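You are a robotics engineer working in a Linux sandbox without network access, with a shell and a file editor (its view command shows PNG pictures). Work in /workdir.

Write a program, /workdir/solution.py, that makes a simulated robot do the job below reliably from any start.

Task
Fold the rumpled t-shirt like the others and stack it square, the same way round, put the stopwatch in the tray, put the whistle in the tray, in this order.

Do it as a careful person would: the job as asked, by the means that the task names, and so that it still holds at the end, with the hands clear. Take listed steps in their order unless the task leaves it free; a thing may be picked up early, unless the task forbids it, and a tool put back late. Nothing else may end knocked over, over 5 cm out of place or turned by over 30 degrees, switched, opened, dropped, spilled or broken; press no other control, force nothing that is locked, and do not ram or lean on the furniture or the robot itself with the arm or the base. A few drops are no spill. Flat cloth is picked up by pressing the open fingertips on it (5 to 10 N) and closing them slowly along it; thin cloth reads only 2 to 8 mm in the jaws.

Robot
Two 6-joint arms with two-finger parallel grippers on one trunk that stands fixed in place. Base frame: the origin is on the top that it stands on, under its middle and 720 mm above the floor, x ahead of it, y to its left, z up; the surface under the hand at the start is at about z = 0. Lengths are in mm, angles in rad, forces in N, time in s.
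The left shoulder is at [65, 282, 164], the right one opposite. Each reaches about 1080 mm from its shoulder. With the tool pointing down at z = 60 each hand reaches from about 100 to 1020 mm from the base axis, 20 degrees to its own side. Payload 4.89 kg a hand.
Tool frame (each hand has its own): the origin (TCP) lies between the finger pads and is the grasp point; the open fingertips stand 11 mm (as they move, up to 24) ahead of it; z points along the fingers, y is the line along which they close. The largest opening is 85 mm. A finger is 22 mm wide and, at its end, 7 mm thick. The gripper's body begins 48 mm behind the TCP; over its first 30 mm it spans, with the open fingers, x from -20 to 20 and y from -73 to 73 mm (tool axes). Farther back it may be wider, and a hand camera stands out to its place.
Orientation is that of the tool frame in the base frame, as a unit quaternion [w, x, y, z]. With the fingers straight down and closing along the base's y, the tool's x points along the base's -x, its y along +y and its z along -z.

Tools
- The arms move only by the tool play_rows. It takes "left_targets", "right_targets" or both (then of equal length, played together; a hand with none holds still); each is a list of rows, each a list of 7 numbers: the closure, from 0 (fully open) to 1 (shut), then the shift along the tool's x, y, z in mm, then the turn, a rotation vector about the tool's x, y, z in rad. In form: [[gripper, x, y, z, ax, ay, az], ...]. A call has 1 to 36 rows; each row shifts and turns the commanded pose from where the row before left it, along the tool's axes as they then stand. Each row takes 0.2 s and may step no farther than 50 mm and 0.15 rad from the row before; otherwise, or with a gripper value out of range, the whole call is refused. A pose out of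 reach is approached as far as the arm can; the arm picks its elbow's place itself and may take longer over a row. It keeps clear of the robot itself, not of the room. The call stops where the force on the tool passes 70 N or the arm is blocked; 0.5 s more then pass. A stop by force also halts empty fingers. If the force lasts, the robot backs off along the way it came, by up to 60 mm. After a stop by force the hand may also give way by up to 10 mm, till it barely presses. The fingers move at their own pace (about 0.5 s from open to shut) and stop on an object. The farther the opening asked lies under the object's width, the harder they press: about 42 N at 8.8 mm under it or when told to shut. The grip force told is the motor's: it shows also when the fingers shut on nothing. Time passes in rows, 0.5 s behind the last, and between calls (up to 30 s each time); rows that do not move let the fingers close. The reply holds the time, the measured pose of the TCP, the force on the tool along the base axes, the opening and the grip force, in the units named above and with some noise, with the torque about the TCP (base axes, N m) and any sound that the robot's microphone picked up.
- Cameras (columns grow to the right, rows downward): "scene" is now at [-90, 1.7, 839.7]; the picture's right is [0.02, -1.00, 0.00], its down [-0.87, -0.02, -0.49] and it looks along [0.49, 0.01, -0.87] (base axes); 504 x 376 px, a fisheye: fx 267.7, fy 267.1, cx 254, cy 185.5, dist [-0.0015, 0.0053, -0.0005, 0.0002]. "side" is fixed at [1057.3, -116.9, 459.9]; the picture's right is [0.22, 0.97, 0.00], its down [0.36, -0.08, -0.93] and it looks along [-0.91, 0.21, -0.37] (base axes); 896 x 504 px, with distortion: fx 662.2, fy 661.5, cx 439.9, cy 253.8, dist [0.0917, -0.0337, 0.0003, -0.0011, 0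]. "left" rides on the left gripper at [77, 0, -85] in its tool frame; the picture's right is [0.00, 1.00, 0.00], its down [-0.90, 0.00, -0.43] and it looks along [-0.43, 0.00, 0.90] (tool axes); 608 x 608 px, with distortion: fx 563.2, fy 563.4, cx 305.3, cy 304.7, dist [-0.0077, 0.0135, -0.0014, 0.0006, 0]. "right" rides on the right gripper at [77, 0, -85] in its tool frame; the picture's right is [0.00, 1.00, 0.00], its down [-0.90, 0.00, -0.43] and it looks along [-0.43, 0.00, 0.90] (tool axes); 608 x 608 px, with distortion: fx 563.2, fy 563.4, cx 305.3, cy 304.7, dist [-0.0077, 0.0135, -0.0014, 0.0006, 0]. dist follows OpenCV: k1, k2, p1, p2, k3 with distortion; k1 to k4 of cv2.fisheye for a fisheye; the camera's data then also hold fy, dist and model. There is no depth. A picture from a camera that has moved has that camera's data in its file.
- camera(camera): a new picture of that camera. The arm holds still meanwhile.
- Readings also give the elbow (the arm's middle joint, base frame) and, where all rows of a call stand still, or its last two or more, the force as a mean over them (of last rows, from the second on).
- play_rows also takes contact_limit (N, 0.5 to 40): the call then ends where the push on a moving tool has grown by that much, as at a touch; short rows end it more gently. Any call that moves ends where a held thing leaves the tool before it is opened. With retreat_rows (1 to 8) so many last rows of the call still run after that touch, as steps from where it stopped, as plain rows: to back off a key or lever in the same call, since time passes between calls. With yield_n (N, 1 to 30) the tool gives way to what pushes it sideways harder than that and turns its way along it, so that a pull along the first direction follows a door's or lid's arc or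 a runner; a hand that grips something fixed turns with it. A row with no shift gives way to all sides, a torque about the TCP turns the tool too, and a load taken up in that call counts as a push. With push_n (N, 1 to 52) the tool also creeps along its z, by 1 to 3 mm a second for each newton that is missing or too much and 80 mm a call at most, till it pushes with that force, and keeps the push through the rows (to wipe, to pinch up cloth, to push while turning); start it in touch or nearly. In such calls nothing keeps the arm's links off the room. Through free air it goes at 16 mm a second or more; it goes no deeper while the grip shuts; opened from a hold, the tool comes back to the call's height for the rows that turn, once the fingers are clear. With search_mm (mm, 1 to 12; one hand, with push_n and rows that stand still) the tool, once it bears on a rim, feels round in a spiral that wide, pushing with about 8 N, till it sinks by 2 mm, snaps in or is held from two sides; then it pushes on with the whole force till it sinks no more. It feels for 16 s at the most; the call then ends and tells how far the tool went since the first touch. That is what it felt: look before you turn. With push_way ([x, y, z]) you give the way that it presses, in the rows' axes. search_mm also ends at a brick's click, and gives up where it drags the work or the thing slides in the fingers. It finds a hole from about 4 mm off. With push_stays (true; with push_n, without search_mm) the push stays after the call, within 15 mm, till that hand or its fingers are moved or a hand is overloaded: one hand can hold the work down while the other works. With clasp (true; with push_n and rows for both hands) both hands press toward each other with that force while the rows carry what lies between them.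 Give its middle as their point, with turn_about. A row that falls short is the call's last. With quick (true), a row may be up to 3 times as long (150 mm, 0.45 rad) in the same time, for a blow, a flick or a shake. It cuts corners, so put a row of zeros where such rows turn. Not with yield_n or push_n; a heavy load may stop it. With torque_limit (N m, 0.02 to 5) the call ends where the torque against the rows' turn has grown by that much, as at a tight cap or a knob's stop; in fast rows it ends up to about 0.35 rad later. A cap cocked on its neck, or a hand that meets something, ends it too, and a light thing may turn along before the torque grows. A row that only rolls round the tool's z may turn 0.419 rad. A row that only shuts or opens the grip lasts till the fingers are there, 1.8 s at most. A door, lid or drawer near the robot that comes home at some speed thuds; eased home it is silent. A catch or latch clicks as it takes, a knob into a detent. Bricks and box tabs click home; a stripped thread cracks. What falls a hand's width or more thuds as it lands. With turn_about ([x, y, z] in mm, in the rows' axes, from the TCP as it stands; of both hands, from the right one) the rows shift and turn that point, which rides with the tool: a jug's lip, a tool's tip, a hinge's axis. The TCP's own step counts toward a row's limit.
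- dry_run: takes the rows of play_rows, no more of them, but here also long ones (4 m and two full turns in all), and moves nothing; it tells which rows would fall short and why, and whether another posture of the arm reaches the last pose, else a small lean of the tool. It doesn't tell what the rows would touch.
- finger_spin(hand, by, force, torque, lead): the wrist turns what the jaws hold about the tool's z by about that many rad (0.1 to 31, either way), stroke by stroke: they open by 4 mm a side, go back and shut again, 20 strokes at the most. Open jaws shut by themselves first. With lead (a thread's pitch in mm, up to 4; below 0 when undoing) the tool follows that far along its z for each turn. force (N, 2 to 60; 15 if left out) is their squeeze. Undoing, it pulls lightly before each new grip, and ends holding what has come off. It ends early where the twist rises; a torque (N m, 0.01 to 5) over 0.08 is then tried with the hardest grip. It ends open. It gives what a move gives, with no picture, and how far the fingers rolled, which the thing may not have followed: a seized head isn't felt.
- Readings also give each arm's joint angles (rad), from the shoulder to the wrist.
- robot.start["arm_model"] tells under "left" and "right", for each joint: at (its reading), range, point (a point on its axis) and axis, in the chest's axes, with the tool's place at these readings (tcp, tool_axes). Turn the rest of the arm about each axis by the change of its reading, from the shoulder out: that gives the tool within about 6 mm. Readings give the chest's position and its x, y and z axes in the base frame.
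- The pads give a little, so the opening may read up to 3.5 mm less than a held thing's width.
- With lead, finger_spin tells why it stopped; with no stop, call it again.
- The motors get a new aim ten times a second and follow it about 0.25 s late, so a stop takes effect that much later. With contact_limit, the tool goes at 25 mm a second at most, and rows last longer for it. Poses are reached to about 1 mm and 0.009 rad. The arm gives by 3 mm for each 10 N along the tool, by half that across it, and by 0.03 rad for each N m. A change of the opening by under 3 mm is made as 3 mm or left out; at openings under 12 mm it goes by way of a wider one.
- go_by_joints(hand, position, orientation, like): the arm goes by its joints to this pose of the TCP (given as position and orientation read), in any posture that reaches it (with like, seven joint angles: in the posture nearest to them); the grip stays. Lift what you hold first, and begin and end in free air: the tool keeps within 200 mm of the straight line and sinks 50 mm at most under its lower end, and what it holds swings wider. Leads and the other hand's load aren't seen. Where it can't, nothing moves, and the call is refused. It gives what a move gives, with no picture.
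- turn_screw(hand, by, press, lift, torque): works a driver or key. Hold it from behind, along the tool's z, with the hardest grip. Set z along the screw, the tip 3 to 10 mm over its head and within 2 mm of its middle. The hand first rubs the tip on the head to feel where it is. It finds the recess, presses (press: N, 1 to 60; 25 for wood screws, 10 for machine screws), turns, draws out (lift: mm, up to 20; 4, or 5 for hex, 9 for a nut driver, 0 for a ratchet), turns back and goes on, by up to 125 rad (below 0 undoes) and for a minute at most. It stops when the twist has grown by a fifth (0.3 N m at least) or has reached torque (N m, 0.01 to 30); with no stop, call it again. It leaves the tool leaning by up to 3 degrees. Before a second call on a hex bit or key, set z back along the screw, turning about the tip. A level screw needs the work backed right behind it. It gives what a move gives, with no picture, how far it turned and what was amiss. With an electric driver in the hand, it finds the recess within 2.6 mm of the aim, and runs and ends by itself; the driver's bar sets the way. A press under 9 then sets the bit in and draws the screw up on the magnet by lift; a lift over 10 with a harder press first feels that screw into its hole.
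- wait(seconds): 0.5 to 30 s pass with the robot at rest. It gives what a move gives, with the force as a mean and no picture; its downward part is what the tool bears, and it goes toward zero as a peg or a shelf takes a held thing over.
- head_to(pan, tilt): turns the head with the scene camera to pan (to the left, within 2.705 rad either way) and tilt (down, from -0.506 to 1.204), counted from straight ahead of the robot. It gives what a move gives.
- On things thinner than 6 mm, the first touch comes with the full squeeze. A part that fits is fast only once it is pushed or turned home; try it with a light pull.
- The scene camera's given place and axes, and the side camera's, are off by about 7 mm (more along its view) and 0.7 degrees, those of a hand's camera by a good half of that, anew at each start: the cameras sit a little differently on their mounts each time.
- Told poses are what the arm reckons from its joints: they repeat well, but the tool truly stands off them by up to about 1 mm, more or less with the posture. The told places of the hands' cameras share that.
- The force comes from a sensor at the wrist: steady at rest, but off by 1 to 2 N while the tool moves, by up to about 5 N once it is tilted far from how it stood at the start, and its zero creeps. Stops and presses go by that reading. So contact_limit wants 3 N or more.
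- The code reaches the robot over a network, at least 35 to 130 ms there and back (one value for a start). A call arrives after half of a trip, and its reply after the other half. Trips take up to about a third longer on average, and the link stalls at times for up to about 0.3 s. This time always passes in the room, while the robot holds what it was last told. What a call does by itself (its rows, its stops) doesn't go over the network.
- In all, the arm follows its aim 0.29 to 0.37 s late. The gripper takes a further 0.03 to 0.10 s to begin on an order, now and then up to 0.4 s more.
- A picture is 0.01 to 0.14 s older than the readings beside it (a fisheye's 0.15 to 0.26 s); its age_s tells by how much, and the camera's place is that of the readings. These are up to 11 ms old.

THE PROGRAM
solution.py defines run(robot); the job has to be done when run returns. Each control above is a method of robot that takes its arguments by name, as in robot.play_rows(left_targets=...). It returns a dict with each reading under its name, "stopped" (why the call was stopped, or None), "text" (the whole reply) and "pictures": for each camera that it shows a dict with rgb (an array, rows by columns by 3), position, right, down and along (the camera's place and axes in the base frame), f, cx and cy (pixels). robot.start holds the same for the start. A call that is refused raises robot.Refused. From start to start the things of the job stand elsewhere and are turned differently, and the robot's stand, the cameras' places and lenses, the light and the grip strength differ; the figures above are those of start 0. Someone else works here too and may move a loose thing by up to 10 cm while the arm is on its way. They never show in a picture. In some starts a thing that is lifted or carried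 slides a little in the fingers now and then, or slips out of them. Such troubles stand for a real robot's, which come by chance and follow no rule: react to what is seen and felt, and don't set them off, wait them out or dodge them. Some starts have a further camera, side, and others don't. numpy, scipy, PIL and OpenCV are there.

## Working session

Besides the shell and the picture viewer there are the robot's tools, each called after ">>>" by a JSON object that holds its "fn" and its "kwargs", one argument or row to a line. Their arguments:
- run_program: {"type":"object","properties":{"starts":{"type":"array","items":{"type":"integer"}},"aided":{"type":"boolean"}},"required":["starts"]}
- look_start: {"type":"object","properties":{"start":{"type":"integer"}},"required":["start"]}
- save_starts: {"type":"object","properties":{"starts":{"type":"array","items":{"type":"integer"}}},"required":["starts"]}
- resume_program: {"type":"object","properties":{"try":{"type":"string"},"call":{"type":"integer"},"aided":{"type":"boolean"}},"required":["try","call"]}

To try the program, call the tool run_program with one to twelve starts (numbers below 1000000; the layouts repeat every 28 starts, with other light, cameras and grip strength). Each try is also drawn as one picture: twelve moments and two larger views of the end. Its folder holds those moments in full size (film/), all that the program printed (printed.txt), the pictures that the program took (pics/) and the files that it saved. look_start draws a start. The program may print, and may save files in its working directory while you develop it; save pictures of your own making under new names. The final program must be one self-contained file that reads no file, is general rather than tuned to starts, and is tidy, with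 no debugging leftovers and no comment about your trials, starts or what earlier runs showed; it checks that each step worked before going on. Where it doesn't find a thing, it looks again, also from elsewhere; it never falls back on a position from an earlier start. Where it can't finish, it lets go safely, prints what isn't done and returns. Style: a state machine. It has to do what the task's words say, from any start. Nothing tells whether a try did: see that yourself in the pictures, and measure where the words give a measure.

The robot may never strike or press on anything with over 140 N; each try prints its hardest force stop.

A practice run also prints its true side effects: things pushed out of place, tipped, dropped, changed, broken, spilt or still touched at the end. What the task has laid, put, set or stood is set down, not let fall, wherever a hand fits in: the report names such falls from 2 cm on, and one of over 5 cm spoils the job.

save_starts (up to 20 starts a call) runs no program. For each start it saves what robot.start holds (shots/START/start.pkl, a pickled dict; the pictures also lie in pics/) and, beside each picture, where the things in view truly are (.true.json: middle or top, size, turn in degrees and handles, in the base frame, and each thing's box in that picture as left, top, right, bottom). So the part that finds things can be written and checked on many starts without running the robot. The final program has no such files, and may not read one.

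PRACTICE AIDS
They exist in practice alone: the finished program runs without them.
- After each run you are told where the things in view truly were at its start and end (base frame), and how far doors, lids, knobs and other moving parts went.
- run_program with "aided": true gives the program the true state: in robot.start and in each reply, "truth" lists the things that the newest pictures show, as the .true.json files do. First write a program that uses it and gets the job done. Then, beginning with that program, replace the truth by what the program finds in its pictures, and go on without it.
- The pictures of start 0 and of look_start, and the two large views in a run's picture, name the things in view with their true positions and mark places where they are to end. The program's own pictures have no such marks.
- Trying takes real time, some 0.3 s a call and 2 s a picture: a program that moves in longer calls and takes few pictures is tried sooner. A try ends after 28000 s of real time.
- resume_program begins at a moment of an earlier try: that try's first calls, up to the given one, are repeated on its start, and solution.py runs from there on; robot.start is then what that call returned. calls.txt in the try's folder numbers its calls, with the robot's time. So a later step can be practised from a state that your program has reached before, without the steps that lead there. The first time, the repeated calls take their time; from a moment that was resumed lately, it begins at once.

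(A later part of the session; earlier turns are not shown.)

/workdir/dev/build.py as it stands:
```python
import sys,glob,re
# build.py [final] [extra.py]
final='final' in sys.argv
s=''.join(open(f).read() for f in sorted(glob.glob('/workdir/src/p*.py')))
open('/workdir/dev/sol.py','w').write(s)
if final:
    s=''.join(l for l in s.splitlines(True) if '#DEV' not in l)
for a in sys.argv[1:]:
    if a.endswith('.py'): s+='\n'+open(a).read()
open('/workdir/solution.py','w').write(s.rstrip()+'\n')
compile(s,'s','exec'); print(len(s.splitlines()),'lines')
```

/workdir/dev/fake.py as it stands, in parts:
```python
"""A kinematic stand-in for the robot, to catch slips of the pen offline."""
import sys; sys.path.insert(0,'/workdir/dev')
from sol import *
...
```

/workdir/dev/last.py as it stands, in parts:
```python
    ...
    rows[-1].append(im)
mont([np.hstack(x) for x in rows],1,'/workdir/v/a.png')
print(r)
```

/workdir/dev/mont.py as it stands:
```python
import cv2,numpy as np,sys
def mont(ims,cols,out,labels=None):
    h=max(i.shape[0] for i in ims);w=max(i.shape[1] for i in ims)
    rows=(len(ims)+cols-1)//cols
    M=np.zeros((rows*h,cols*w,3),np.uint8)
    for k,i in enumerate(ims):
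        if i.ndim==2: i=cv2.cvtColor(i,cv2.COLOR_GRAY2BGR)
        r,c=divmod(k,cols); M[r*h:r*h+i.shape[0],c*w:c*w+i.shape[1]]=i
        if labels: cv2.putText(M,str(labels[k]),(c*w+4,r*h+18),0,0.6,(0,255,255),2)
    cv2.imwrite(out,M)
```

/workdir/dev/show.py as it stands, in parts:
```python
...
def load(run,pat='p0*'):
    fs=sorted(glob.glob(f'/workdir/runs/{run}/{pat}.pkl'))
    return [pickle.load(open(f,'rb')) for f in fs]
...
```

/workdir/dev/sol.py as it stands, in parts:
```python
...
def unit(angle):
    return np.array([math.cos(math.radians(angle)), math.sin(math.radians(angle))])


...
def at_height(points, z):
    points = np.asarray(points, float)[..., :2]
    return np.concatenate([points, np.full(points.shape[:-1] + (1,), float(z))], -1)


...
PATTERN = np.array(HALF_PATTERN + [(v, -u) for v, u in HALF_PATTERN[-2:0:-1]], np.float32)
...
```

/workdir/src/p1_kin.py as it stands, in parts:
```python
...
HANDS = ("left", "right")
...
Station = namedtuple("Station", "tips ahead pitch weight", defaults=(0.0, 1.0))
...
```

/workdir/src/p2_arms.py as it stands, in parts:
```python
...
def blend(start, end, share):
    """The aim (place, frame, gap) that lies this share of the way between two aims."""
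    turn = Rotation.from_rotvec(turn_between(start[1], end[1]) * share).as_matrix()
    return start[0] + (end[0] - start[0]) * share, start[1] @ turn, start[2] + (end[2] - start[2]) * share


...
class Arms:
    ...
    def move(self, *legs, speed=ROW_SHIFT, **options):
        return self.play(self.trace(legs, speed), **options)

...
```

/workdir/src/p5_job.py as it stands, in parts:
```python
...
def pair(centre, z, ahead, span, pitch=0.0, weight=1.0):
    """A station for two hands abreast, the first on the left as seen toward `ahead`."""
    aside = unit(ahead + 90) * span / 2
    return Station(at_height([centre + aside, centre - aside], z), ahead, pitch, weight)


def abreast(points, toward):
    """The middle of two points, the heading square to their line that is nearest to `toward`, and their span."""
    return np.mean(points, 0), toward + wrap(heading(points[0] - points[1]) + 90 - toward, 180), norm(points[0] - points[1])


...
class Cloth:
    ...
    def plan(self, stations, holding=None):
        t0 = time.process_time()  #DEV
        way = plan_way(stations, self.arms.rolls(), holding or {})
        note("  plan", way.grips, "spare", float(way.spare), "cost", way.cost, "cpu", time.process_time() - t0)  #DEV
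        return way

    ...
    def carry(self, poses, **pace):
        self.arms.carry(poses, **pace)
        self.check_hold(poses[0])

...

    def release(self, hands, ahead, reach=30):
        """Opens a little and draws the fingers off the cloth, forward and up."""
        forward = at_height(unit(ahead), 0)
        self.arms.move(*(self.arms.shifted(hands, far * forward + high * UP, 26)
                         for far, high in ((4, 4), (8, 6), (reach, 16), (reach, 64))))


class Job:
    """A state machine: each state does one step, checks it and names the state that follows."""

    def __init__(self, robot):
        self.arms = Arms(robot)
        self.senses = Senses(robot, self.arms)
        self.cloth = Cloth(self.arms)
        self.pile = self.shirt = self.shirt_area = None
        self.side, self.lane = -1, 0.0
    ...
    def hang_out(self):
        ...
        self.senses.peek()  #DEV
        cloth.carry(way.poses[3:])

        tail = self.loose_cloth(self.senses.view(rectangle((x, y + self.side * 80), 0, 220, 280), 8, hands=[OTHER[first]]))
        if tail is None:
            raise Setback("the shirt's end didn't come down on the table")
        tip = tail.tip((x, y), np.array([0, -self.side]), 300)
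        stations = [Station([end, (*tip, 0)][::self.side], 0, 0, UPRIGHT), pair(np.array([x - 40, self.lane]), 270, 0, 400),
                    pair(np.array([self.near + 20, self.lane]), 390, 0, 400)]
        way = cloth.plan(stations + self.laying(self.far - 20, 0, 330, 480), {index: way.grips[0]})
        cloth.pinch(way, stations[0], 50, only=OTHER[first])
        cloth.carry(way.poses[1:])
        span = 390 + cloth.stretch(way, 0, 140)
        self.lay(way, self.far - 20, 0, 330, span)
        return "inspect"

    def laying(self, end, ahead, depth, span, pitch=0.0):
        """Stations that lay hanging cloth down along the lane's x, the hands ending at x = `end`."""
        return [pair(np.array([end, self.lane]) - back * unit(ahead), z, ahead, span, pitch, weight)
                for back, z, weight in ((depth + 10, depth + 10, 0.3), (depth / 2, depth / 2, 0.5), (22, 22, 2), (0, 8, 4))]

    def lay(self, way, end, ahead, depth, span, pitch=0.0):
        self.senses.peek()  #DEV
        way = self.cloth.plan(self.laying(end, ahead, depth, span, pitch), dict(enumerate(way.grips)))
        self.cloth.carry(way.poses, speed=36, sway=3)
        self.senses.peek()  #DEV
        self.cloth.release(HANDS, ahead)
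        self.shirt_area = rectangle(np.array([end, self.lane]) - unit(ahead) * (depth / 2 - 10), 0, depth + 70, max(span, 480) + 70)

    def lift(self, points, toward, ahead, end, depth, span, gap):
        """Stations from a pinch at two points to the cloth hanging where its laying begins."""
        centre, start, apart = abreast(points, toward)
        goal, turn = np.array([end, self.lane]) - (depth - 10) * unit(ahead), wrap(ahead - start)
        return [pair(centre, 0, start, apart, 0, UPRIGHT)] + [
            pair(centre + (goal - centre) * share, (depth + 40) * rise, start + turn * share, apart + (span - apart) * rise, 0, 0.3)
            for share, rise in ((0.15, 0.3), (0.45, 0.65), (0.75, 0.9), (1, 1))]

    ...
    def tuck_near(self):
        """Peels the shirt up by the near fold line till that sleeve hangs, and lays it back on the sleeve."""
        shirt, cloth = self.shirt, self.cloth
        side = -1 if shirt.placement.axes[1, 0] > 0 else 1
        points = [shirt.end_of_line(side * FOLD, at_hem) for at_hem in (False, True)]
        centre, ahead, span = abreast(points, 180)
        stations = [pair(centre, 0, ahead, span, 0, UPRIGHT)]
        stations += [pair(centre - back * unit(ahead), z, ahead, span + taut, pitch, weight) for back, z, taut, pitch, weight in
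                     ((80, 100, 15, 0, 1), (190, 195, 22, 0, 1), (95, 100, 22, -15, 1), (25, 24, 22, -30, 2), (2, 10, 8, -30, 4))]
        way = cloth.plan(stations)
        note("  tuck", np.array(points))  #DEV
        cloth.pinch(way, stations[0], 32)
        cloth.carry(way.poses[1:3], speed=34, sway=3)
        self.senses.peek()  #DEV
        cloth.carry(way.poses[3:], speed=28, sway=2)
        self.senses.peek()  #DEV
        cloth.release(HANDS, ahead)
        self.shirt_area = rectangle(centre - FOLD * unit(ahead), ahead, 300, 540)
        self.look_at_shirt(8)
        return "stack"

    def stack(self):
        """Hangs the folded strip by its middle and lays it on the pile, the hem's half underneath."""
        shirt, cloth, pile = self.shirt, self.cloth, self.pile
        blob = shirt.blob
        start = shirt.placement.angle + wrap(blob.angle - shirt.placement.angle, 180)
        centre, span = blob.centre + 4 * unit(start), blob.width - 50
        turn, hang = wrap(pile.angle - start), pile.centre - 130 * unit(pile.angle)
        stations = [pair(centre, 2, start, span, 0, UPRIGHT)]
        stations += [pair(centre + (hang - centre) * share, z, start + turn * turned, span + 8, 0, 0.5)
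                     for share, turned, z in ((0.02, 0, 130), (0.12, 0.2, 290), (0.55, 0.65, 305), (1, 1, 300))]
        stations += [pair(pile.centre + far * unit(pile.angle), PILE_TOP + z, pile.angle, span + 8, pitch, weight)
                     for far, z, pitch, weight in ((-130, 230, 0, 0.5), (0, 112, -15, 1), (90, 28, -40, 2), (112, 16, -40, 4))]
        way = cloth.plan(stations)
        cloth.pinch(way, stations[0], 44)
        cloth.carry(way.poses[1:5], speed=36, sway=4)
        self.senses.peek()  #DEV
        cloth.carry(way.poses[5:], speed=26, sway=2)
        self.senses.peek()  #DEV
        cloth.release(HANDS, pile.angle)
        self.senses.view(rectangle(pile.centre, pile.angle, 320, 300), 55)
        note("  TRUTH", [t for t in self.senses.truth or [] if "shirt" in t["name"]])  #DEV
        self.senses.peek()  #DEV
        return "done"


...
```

```bash
cd /workdir && python3 - <<'E'
p='/workdir/src/p5_job.py'; s=open(p).read()
a=s.index("    def release(self"); b=s.index("class Job")
s=s[:a]+'''    def release(self, way):
        """Opens a little and draws the fingers off the cloth, through the way's last two stations."""
        laid, off, up = ({hand: (*pose, 26.0) for hand, pose in poses.items()} for poses in way.poses[-3:])
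        self.arms.move(*({hand: blend(laid[hand], off[hand], share) for hand in laid} for share in (0.15, 0.3)), off, up)


'''+s[b:]
s=s.replace('''def abreast(''','''def and_off(stations):
    """The stations, and two more that take the fingers on past the last one and up."""
    tips, ahead, pitch, _ = stations[-1]
    return stations + [Station(tips + at_height(30 * unit(ahead), z), ahead, pitch, weight) for z, weight in ((16, 1), (64, 0.2))]


def abreast(''')
s=s.replace('''        return [pair(np.array([end, self.lane]) - back * unit(ahead), z, ahead, span, pitch, weight)
                for back, z, weight in ((depth + 10, depth + 10, 0.3), (depth / 2, depth / 2, 0.5), (22, 22, 2), (0, 8, 4))]''','''        return and_off([pair(np.array([end, self.lane]) - back * unit(ahead), z, ahead, span, pitch, weight) for back, z, weight
                        in ((depth + 10, depth + 10, 0.3), (depth / 2, depth / 2, 0.5), (22, 22, 2), (0, 8, 4))])''')
s=s.replace("self.cloth.carry(way.poses, speed=36","self.cloth.carry(way.poses[:-2], speed=36")
s=s.replace("release(HANDS, ahead)","release(way)").replace("release(HANDS, pile.angle)","release(way)")
s=s.replace("        way = cloth.plan(stations)\n","        way = cloth.plan(and_off(stations))\n")
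s=s.replace("way.poses[3:], speed=28","way.poses[3:-2], speed=28").replace("way.poses[5:], speed=26","way.poses[5:-2], speed=26")
s=s.replace("cloth.carry(way.poses[1:])","cloth.carry(way.poses[1:len(stations)])")
s=s.replace("- (depth - 10) * unit(ahead), wrap","- (depth + 20) * unit(ahead), wrap")
s=s.replace("pair(np.array([self.near + 20, self.lane]), 390, 0, 400)","pair(np.array([self.near, self.lane]), 390, 0, 400)")
open(p,'w').write(s)
E
python3 dev/build.py; python3 dev/fake.py 0 23 8 && grep -v "rows\|picture" /tmp/f/log.txt | grep "TIGHT\|STATE\|plan\|SETB" | cut -c1-70 | tr '\n' ';'
cat > dev/v.py <<'E'
"""v.py RUNPREFIX PATTERN [H] [starts]: montage of dev pictures, one row a start (wrapped)"""
import sys,glob,os,pickle,cv2,numpy as np
sys.path.insert(0,'/workdir/dev')
from mont import mont
run,pat=sys.argv[1:3]; H=int(sys.argv[3]) if len(sys.argv)>3 else 300
only=sys.argv[4].split(',') if len(sys.argv)>4 else None
ims=[]
for d in sorted(glob.glob(f'/workdir/runs/{run}*'),key=lambda x:(x[:17],int(x.split('start')[1]))):
    st=d.split('start')[1]
    if only and st not in only: continue
    fs=sorted({f for p in pat.split(',') for f in glob.glob(d+'/'+p)},key=lambda f:os.path.basename(f)[1:])
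    for f in fs:
        if f.endswith('pkl'):
            im=pickle.load(open(f,'rb'))['vars']['rgb'][...,::-1]
            if im.shape[1]>800: im=im[:,int(os.environ.get('X0',0)):int(os.environ.get('X1',700))]
            im=np.clip(im*(125/max(60,im.mean()*1.15)),0,255).astype(np.uint8)
        else: im=cv2.imread(f)
        im=np.ascontiguousarray(cv2.resize(im,(int(im.shape[1]*H/im.shape[0]),H),interpolation=cv2.INTER_AREA))
        cv2.putText(im,st+' '+os.path.basename(f)[1:-4][:14],(3,13),0,0.45,(0,255,255),1); ims.append(im)
rows=[[]]
for im in ims:
    if sum(i.shape[1] for i in rows[-1])+im.shape[1]>int(os.environ.get('W',1800)): rows.append([])
    rows[-1].append(im)
mont([np.hstack(x) for x in rows],1,'/workdir/v/a.png'); print(len(ims))
E
```

```text
1136 lines
STATE survey 0.0;STATE inspect 2.3;STATE hang_out 4.0;  plan (('right', 1),) spare 23.07 cost 2.37 cpu 0.01;  plan (('left', 1), ('right', 1)) spare 22.34 cost 0.0 cpu 0.21;  plan (('left', 1), ('right', 1)) spare 31.61 cost 0.02 cpu 0.07;STATE inspect 42.9;STATE spread 45.8;  plan (('right', 0), ('left', 0)) spare 18.58 cost 3.94 cpu 0.97;  plan (('right', 0), ('left', 0)) spare 16.74 cost 2.81 cpu 0.07;STATE inspect 67.5;STATE tuck_far 71.0;  plan (('left', 1), ('right', 1)) spare 20.73 cost 0.89 cpu 0.96;  plan (('left', 1), ('right', 1)) spare 20.73 cost 0.1 cpu 0.07;STATE tuck_near 91.1;  plan (('right', 0), ('left', 0)) spare 26.53 cost 2.87 cpu 0.71;STATE stack 107.6;  plan (('left', 1), ('right', 1)) spare 26.93 cost 7.47 cpu 0.99;STATE survey 0.0;STATE inspect 1.7;STATE hang_out 3.8;  plan (('right', 1),) spare 25.98 cost 1.51 cpu 0.01;  plan (('left', 1), ('right', 1)) spare 56.66 cost 0.05 cpu 0.21;  plan (('left', 1), ('right', 1)) spare 60.06 cost 0.02 cpu 0.07;STATE inspect 43.9;STATE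 spread 46.8;  plan (('right', 0), ('left', 0)) spare 16.22 cost 4.49 cpu 0.97;  plan (('right', 0), ('left', 0)) spare 30.72 cost 1.69 cpu 0.07;STATE inspect 68.7;STATE tuck_far 72.4;  plan (('left', 1), ('right', 1)) spare 21.56 cost 2.03 cpu 0.96;  plan (('left', 1), ('right', 1)) spare 21.56 cost 1.29 cpu 0.07;STATE tuck_near 92.9;  plan (('right', 0), ('left', 0)) spare 20.44 cost 1.78 cpu 0.72;STATE stack 109.2;  plan (('left', 1), ('right', 1)) spare 24.99 cost 7.17 cpu 1.01;STATE survey 0.0;STATE inspect 2.3;STATE hang_out 7.1;  plan (('right', 1),) spare 24.4 cost 2.19 cpu 0.01;  plan (('left', 1), ('right', 1)) spare 22.89 cost 0.07 cpu 0.22;  plan (('left', 1), ('right', 1)) spare 33.32 cost 0.02 cpu 0.07;STATE inspect 48.2;STATE spread 51.1;  plan (('right', 0), ('left', 0)) spare 18.15 cost 4.05 cpu 1.01;  plan (('right', 0), ('left', 0)) spare 16.78 cost 2.81 cpu 0.08;STATE inspect 72.8;STATE tuck_far 76.3;  plan (('left', 1), ('right', 1)) spare 28.49 cost 1.06 cpu 1.06;  plan (('left', 1), ('right', 1)) spare 28.49 cost 0.31 cpu 0.08;STATE tuck_near 97.0;  plan (('right', 0), ('left', 0)) spare 27.32 cost 2.85 cpu 0.76;STATE stack 113.5;  plan (('left', 1), ('right', 1)) spare 30.13 cost 9.5 cpu 1.07;
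```

>>> {"fn": "run_program", "kwargs": {
  "starts": [0,1,3,7,8,12,21,23],
  "aided": true
}}

```text
start 0: the program ran to its end; ended at 168 s after 76 calls; force stops 0; side effects: none; picture: runs/012_start0/film.png
truly, at the start (base frame, mm): rumpled team t-shirt middle [376.0, -319.0, 26.0], its own corners (two of the hem, then the upper outer ends) [[434.0, -306.0, 6.0], [400.0, -348.0, 2.0], [372.0, -285.0, 1.0], [353.0, -464.0, 7.0]], the middle of its top edge [330.0, -350.0, 2.0], 21% lying open; stopwatch middle [206.0, 53.0, 10.0], turned 140.0 degrees; match tray top [214.0, 258.0, 4.0], turned -89.0 degrees; whistle middle [421.0, 385.0, 9.0], turned -13.0 degrees; folded team t-shirt middle [493.0, 163.0, 31.0], turned 107.0 degrees; folded team t-shirt middle [484.0, 150.0, 10.0], turned 104.0 degrees; tray middle [214.0, 258.0, 15.0], turned -89.0 degrees
truly, at the end (base frame, mm): rumpled team t-shirt middle [503.0, 148.0, 54.0], its own corners (two of the hem, then the upper outer ends) [[440.0, 11.0, 14.0], [397.0, 226.0, 44.0], [426.0, 161.0, 47.0], [454.0, 110.0, 56.0]], the middle of its top edge [386.0, 93.0, 43.0], 33% lying open; stopwatch middle [206.0, 53.0, 10.0], turned 140.0 degrees; match tray top [214.0, 258.0, 4.0], turned -89.0 degrees; whistle middle [421.0, 385.0, 9.0], turned -13.0 degrees; folded team t-shirt middle [493.0, 163.0, 31.0], turned 107.0 degrees; folded team t-shirt middle [484.0, 150.0, 10.0], turned 104.0 degrees

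start 1: the program ran to its end; ended at 170 s after 77 calls; force stops 0; side effects: none; picture: runs/012_start1/film.png
truly, at the start (base frame, mm): rumpled team t-shirt middle [348.0, -226.0, 26.0], its own corners (two of the hem, then the upper outer ends) [[407.0, -215.0, 6.0], [371.0, -255.0, 2.0], [345.0, -191.0, 1.0], [319.0, -369.0, 7.0]], the middle of its top edge [301.0, -255.0, 2.0], 20% lying open; stopwatch middle [106.0, -36.0, 10.0], turned -33.0 degrees; match tray top [220.0, 288.0, 4.0], turned 127.0 degrees; whistle middle [433.0, 413.0, 9.0], turned 94.0 degrees; folded team t-shirt middle [493.0, 157.0, 31.0], turned 91.0 degrees; folded team t-shirt middle [484.0, 152.0, 10.0], turned 89.0 degrees
truly, at the end (base frame, mm): rumpled team t-shirt middle [501.0, 150.0, 52.0], its own corners (two of the hem, then the upper outer ends) [[398.0, 28.0, 23.0], [429.0, 271.0, 19.0], [442.0, 150.0, 55.0], [439.0, 159.0, 48.0]], the middle of its top edge [381.0, 140.0, 44.0], 32% lying open; stopwatch middle [106.0, -36.0, 10.0], turned -33.0 degrees; match tray top [220.0, 288.0, 4.0], turned 127.0 degrees; whistle middle [433.0, 413.0, 9.0], turned 94.0 degrees; folded team t-shirt middle [493.0, 157.0, 31.0], turned 91.0 degrees; folded team t-shirt middle [484.0, 152.0, 10.0], turned 89.0 degrees; tray middle [220.0, 288.0, 15.0], turned 127.0 degrees

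start 3: the program ran to its end; ended at 239 s after 111 calls; force stops 0; side effects: none; picture: runs/012_start3/film.png
truly, at the start (base frame, mm): rumpled team t-shirt middle [352.0, -155.0, 26.0], its own corners (two of the hem, then the upper outer ends) [[405.0, -128.0, 6.0], [382.0, -177.0, 2.0], [339.0, -123.0, 1.0], [365.0, -301.0, 7.0]], the middle of its top edge [315.0, -197.0, 2.0], 21% lying open; stopwatch middle [95.0, 99.0, 10.0], turned 172.0 degrees; match tray top [246.0, 340.0, 4.0], turned 88.0 degrees; whistle middle [397.0, 486.0, 9.0], turned -125.0 degrees; folded team t-shirt middle [526.0, 261.0, 31.0], turned 93.0 degrees; folded team t-shirt middle [517.0, 256.0, 10.0], turned 90.0 degrees
truly, at the end (base frame, mm): rumpled team t-shirt middle [540.0, 263.0, 52.0], its own corners (two of the hem, then the upper outer ends) [[439.0, 144.0, 19.0], [455.0, 363.0, 55.0], [463.0, 298.0, 47.0], [490.0, 243.0, 51.0]], the middle of its top edge [411.0, 255.0, 43.0], 33% lying open; stopwatch middle [95.0, 99.0, 10.0], turned 172.0 degrees; match tray top [246.0, 340.0, 4.0], turned 88.0 degrees; whistle middle [397.0, 486.0, 9.0], turned -125.0 degrees; folded team t-shirt middle [528.0, 266.0, 31.0], turned 91.0 degrees; folded team t-shirt middle [520.0, 253.0, 10.0], turned 89.0 degrees

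start 7: the program ran to its end; ended at 87 s after 42 calls; force stops 1, the hardest at 70 N; side effects: team shirt is still touched; picture: runs/012_start7/film.png
truly, at the start (base frame, mm): rumpled team t-shirt middle [389.0, 18.0, 26.0], its own corners (two of the hem, then the upper outer ends) [[432.0, 59.0, 6.0], [424.0, 6.0, 2.0], [368.0, 46.0, 1.0], [442.0, -118.0, 7.0]], the middle of its top edge [365.0, -32.0, 2.0], 21% lying open; stopwatch middle [235.0, 397.0, 10.0], turned -121.0 degrees; match tray top [226.0, 622.0, 4.0], turned 19.0 degrees; whistle middle [480.0, 640.0, 9.0], turned 28.0 degrees; tray middle [226.0, 622.0, 15.0], turned 19.0 degrees
truly, at the end (base frame, mm): rumpled team t-shirt middle [401.0, -26.0, 8.0], its own corners (two of the hem, then the upper outer ends) [[438.0, 156.0, 2.0], [255.0, 108.0, 8.0], [332.0, -102.0, 1.0], [671.0, -103.0, 6.0]], the middle of its top edge [410.0, -214.0, 2.0], 66% lying open; stopwatch middle [235.0, 397.0, 10.0], turned -121.0 degrees; match tray top [226.0, 622.0, 4.0], turned 19.0 degrees; whistle middle [480.0, 640.0, 9.0], turned 28.0 degrees; folded team t-shirt middle [485.0, 380.0, 10.0], turned 64.0 degrees; folded team t-shirt middle [495.0, 384.0, 31.0], turned 67.0 degrees

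start 8: the program ran to its end; ended at 101 s after 49 calls; force stops 0; side effects: team shirt is still touched; picture: runs/012_start8/film.png
truly, at the start (base frame, mm): rumpled team t-shirt middle [429.0, -142.0, 26.0], its own corners (two of the hem, then the upper outer ends) [[482.0, -115.0, 6.0], [459.0, -164.0, 2.0], [416.0, -110.0, 1.0], [441.0, -288.0, 7.0]], the middle of its top edge [392.0, -184.0, 2.0], 20% lying open; stopwatch middle [207.0, 412.0, 10.0], turned -94.0 degrees; match tray top [220.0, 114.0, 4.0], turned 24.0 degrees; whistle middle [359.0, 460.0, 9.0], turned -14.0 degrees; folded team t-shirt middle [524.0, 279.0, 31.0], turned 96.0 degrees; tray middle [220.0, 114.0, 15.0], turned 24.0 degrees; folded team t-shirt middle [511.0, 270.0, 10.0], turned 94.0 degrees
truly, at the end (base frame, mm): rumpled team t-shirt middle [703.0, -26.0, 246.0], its own corners (two of the hem, then the upper outer ends) [[660.0, 47.0, 144.0], [711.0, -16.0, 381.0], [686.0, -52.0, 233.0], [780.0, 132.0, 42.0]], the middle of its top edge [624.0, -50.0, 121.0], 15% lying open; stopwatch middle [207.0, 412.0, 10.0], turned -94.0 degrees; match tray top [220.0, 114.0, 4.0], turned 24.0 degrees; whistle middle [359.0, 460.0, 9.0], turned -14.0 degrees

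start 12: the program ran to its end; ended at 215 s after 105 calls; force stops 0; side effects: none; picture: runs/012_start12/film.png
truly, at the start (base frame, mm): rumpled team t-shirt middle [354.0, -302.0, 26.0], its own corners (two of the hem, then the upper outer ends) [[409.0, -279.0, 6.0], [383.0, -326.0, 2.0], [345.0, -269.0, 1.0], [355.0, -448.0, 7.0]], the middle of its top edge [314.0, -340.0, 2.0], 20% lying open; stopwatch middle [235.0, -83.0, 10.0], turned 60.0 degrees; match tray top [235.0, 335.0, 4.0], turned 76.0 degrees; whistle middle [399.0, 381.0, 9.0], turned 39.0 degrees; folded team t-shirt middle [504.0, 125.0, 31.0], turned 98.0 degrees; folded team t-shirt middle [492.0, 114.0, 10.0], turned 96.0 degrees; tray middle [235.0, 335.0, 15.0], turned 76.0 degrees
truly, at the end (base frame, mm): rumpled team t-shirt middle [488.0, 121.0, 51.0], its own corners (two of the hem, then the upper outer ends) [[426.0, 16.0, 45.0], [405.0, 212.0, 43.0], [416.0, 167.0, 49.0], [429.0, 63.0, 49.0]], the middle of its top edge [353.0, 98.0, 21.0], 35% lying open; stopwatch middle [235.0, -83.0, 10.0], turned 60.0 degrees; match tray top [235.0, 335.0, 4.0], turned 76.0 degrees; whistle middle [399.0, 381.0, 9.0], turned 39.0 degrees; folded team t-shirt middle [504.0, 125.0, 31.0], turned 98.0 degrees; folded team t-shirt middle [492.0, 114.0, 10.0], turned 96.0 degrees

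start 21: the program ran to its end; ended at 92 s after 48 calls; force stops 0; side effects: none; picture: runs/012_start21/film.png
truly, at the start (base frame, mm): rumpled team t-shirt middle [399.0, -196.0, 26.0], its own corners (two of the hem, then the upper outer ends) [[453.0, -171.0, 6.0], [429.0, -219.0, 2.0], [388.0, -163.0, 1.0], [407.0, -342.0, 7.0]], the middle of its top edge [361.0, -236.0, 2.0], 20% lying open; stopwatch middle [119.0, 62.0, 10.0], turned 70.0 degrees; match tray top [208.0, 227.0, 4.0], turned 4.0 degrees; whistle middle [340.0, 378.0, 9.0], turned -169.0 degrees; folded team t-shirt middle [499.0, 71.0, 31.0], turned 99.0 degrees; folded team t-shirt middle [488.0, 59.0, 10.0], turned 96.0 degrees
truly, at the end (base frame, mm): rumpled team t-shirt middle [382.0, -345.0, 9.0], its own corners (two of the hem, then the upper outer ends) [[271.0, -426.0, 6.0], [317.0, -150.0, 2.0], [336.0, -376.0, 1.0], [657.0, -444.0, 4.0]], the middle of its top edge [379.0, -512.0, 2.0], 49% lying open; stopwatch middle [119.0, 62.0, 10.0], turned 70.0 degrees; match tray top [208.0, 227.0, 4.0], turned 4.0 degrees; whistle middle [340.0, 378.0, 9.0], turned -169.0 degrees; folded team t-shirt middle [488.0, 59.0, 10.0], turned 96.0 degrees; folded team t-shirt middle [499.0, 71.0, 31.0], turned 99.0 degrees; tray middle [208.0, 227.0, 15.0], turned 4.0 degrees; leaflet middle [-177.0, -100.0, 133.0], turned -90.0 degrees

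start 23: the program ran to its end; ended at 87 s after 43 calls; force stops 0; side effects: none; picture: runs/012_start23/film.png
truly, at the start (base frame, mm): rumpled team t-shirt middle [384.0, -223.0, 26.0], its own corners (two of the hem, then the upper outer ends) [[444.0, -215.0, 6.0], [406.0, -254.0, 2.0], [384.0, -188.0, 1.0], [348.0, -365.0, 7.0]], the middle of its top edge [336.0, -250.0, 2.0], 20% lying open; stopwatch middle [239.0, 52.0, 10.0], turned -110.0 degrees; match tray top [214.0, 295.0, 4.0], turned -121.0 degrees; whistle middle [417.0, 308.0, 9.0], turned 25.0 degrees; folded team t-shirt middle [497.0, 53.0, 31.0], turned 109.0 degrees; folded team t-shirt middle [488.0, 41.0, 10.0], turned 107.0 degrees
truly, at the end (base frame, mm): rumpled team t-shirt middle [360.0, -438.0, 12.0], its own corners (two of the hem, then the upper outer ends) [[304.0, -516.0, 2.0], [173.0, -368.0, 2.0], [327.0, -476.0, 5.0], [580.0, -447.0, 1.0]], the middle of its top edge [411.0, -567.0, 2.0], 43% lying open; stopwatch middle [239.0, 52.0, 10.0], turned -110.0 degrees; match tray top [214.0, 295.0, 4.0], turned -121.0 degrees; whistle middle [417.0, 308.0, 9.0], turned 25.0 degrees; folded team t-shirt middle [497.0, 53.0, 31.0], turned 109.0 degrees; folded team t-shirt middle [488.0, 41.0, 10.0], turned 107.0 degrees; tray middle [214.0, 295.0, 15.0], turned -121.0 degrees
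```

```bash
cd /workdir && for s in 0 1 3 7 8 12 21 23; do echo "== $s"; grep "SETB\|SHIRT\|flat\|stretch" runs/012_start$s/log.txt | sed 's/box.*match/m/' | cut -c1-110; done; python3 dev/v.py 012 'd*.png' 230
```

```text
== 0
  SHIRT area 37952 m 0.19 logo False [302.11, -498.42] 104.74 ([330.0, -350.0, 2.0], 80.0, 0.21)
  stretch 140 [-0.1, 0.4, 0.2, 0.55, 0.25, 0.7, 0.75, 1.85]
  SHIRT area 102584 m 0.29 logo True [419.77, -316.16] 30.01 ([435.0, -301.0, 2.0], 27.0, 0.55)
  flat [1.0, 1.0, 0.0, 0.0]
  stretch 20 [7.0, 13.65]
  SHIRT area 137140 m 0.49 logo True [390.24, -466.14] 85.04 ([399.0, -451.0, 2.0], 35.0, 0.73)
  flat [1.0, 1.0, 1.0, 0.73]
  SHIRT area 130712 m 0.48 logo True [560.02, -492.06] 96.76 ([553.0, -479.0, 2.0], 32.0, 0.7)
  SHIRT area 93088 m 0.21 logo True [526.35, -503.73] 78.82 ([544.0, -494.0, 2.0], 41.0, 0.51)
== 1
  SHIRT area 37644 m 0.19 logo False [262.14, -401.57] 102.0 ([301.0, -255.0, 2.0], 80.0, 0.2)
  stretch 120 [-0.3, 0.55, 0.55, 0.25, -0.0, 0.6, 0.95]
  SHIRT area 105364 m 0.52 logo True [399.52, -311.21] 31.35 ([422.0, -305.0, 2.0], 41.0, 0.56)
  flat [1.0, 1.0, 0.0, 0.0]
  stretch 20 [0.2, 1.95]
  SHIRT area 150008 m 0.64 logo True [391.16, -463.97] 85.28 ([400.0, -444.0, 2.0], 32.0, 0.81)
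  flat [1.0, 1.0, 1.0, 0.79]
  SHIRT area 137808 m 0.53 logo True [556.45, -468.09] 91.7 ([558.0, -455.0, 2.0], 26.0, 0.74)
  SHIRT area 99604 m 0.25 logo True [523.36, -465.71] 77.99 ([548.0, -455.0, 2.0], 28.0, 0.55)
== 3
  SHIRT area 38700 m 0.2 logo False [320.9, -348.25] 118.72 ([315.0, -197.0, 2.0], 80.0, 0.21)
  stretch 140 [0.95, 0.95, 0.8, 1.0, 1.1, 1.05, 1.2, 1.8]
  SHIRT area 103924 m 0.31 logo True [405.1, -199.38] 28.46 ([428.0, -193.0, 2.0], 32.0, 0.56)
  flat [1.0, 1.0, 0.0, 0.0]
  stretch 20 [0.7, 1.95]
  SHIRT area 147348 m 0.6 logo True [396.93, -363.17] 83.56 ([399.0, -340.0, 2.0], 39.0, 0.78)
  flat [1.0, 1.0, 1.0, 0.65]
  stretch 80 [-0.05, 0.95, 0.65, 0.7, 1.1]
  SHIRT area 157984 m 0.6 logo True [563.93, -380.85] 95.03 ([552.0, -377.0, 2.0], 25.0, 0.84)
  flat [1.0, 0.46, 1.0, 1.0]
  stretch 100 [0.4, 0.9, 0.65, 0.6, 1.45, 3.2]
  SHIRT area 163632 m 0.62 logo True [384.64, -394.32] 84.68 ([393.0, -386.0, 2.0], 29.0, 0.87)
  flat [1.0, 1.0, 1.0, 1.0]
  SHIRT area 144220 m 0.47 logo True [555.39, -368.78] 91.07 ([542.0, -363.0, 2.0], 23.0, 0.75)
  SHIRT area 104956 m 0.19 logo True [517.92, -364.74] 77.18 ([535.0, -364.0, 2.0], 26.0, 0.56)
== 7
  SHIRT area 37524 m 0.19 logo False [414.12, -180.16] 134.85 ([365.0, -32.0, 2.0], 80.0, 0.21)
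  stretch 120 [0.15, 0.25, 0.35, 0.5, 0.5, 0.75, 1.3]
  SHIRT area 102296 m 0.34 logo True [395.74, -72.47] 26.17 ([424.0, -63.0, 2.0], 36.0, 0.55)
  flat [1.0, 1.0, 0.0, 0.0]
  stretch 20 [9.9, 16.55]
SETBACK stopped in row 1 (left hand): the force on the tool passed its limit at 70 N (the readings are from af
== 8
  SHIRT area 36436 m 0.18 logo False [398.8, -336.45] 119.2 ([392.0, -184.0, 2.0], 80.0, 0.2)
  stretch 120 [0.7, 0.9, 0.6, 1.25, 0.35, 1.35, 2.0]
  SHIRT area 96380 m 0.31 logo True [417.75, -297.89] 25.71 ([444.0, -289.0, 2.0], 31.0, 0.53)
  flat [1.0, 1.0, 0.0, 0.0]
  stretch 20 [20.4, 25.45]
  SHIRT area 83984 m 0.38 logo True [383.34, -428.33] 82.63 ([385.0, -416.0, 2.0], 31.0, 0.46)
  flat [1.0, 1.0, 0.0, 0.0]
SETBACK stopped in row 1 (right hand): the held thing left the tool; the commanded pose is now the measured on
== 12
  SHIRT area 37216 m 0.19 logo False [307.39, -491.22] 114.37 ([314.0, -340.0, 2.0], 80.0, 0.2)
  stretch 100 [0.3, 0.9, 0.85, 0.9, 1.4, 1.55]
  SHIRT area 89608 m 0.4 logo True [420.08, -422.02] 23.59 ([440.0, -421.0, 2.0], 35.0, 0.49)
  flat [1.0, 1.0, 0.0, 0.0]
  stretch 60 [28.8, 14.45, 11.8, 18.9]
  SHIRT area 115428 m 0.31 logo True [304.62, -507.83] 63.35 ([319.0, -490.0, 2.0], 58.0, 0.63)
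  flat [1.0, 1.0, 0.85, 0.48]
  stretch 20 [4.65, 7.3]
  SHIRT area 144252 m 0.55 logo True [544.94, -597.97] 89.82 ([544.0, -583.0, 2.0], 31.0, 0.79)
  flat [1.0, 0.51, 0.98, 0.58]
  stretch 80 [0.55, 0.8, 0.95, 0.95, 1.7]
  SHIRT area 157492 m 0.63 logo True [397.0, -642.78] 83.91 ([410.0, -636.0, 2.0], 29.0, 0.86)
  flat [1.0, 1.0, 1.0, 0.96]
  SHIRT area 132216 m 0.47 logo True [557.57, -626.97] 90.71 ([545.0, -624.0, 3.0], 41.0, 0.72)
  SHIRT area 97468 m 0.22 logo True [533.58, -631.06] 80.16 ([536.0, -626.0, 2.0], 39.0, 0.54)
== 21
  SHIRT area 36464 m 0.19 logo False [360.37, -386.03] 116.83 ([361.0, -236.0, 2.0], 80.0, 0.2)
  stretch 140 [0.15, 0.4, -0.0, 0.45, 0.0, 0.65, 0.8, 1.55]
  SHIRT area 101296 m 0.45 logo True [417.88, -408.25] 33.01 ([433.0, -395.0, 2.0], 33.0, 0.55)
  flat [1.0, 1.0, 0.0, 0.0]
  stretch 20 [2.6, 7.15]
  SHIRT area 90116 m 0.38 logo True [373.56, -525.11] 79.9 ([379.0, -512.0, 2.0], 37.0, 0.49)
  flat [1.0, 1.0, 0.0, 0.0]
SETBACK an arm fell short
== 23
  SHIRT area 36160 m 0.19 logo False [284.95, -389.95] 98.66 ([336.0, -250.0, 2.0], 80.0, 0.2)
  stretch 100 [-0.1, 0.3, 0.4, 0.75, 0.6, 1.55]
  SHIRT area 87016 m 0.4 logo True [429.2, -388.0] 24.52 ([449.0, -387.0, 7.0], 38.0, 0.48)
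  flat [1.0, 1.0, 0.0, 0.0]
  stretch 40 [29.25, 18.4, 25.35]
  SHIRT area 79236 m 0.26 logo True [414.84, -588.05] 99.57 ([411.0, -567.0, 2.0], 54.0, 0.43)
  flat [1.0, 1.0, 0.0, 0.0]
SETBACK the arms have no room to take the shirt there
35
```

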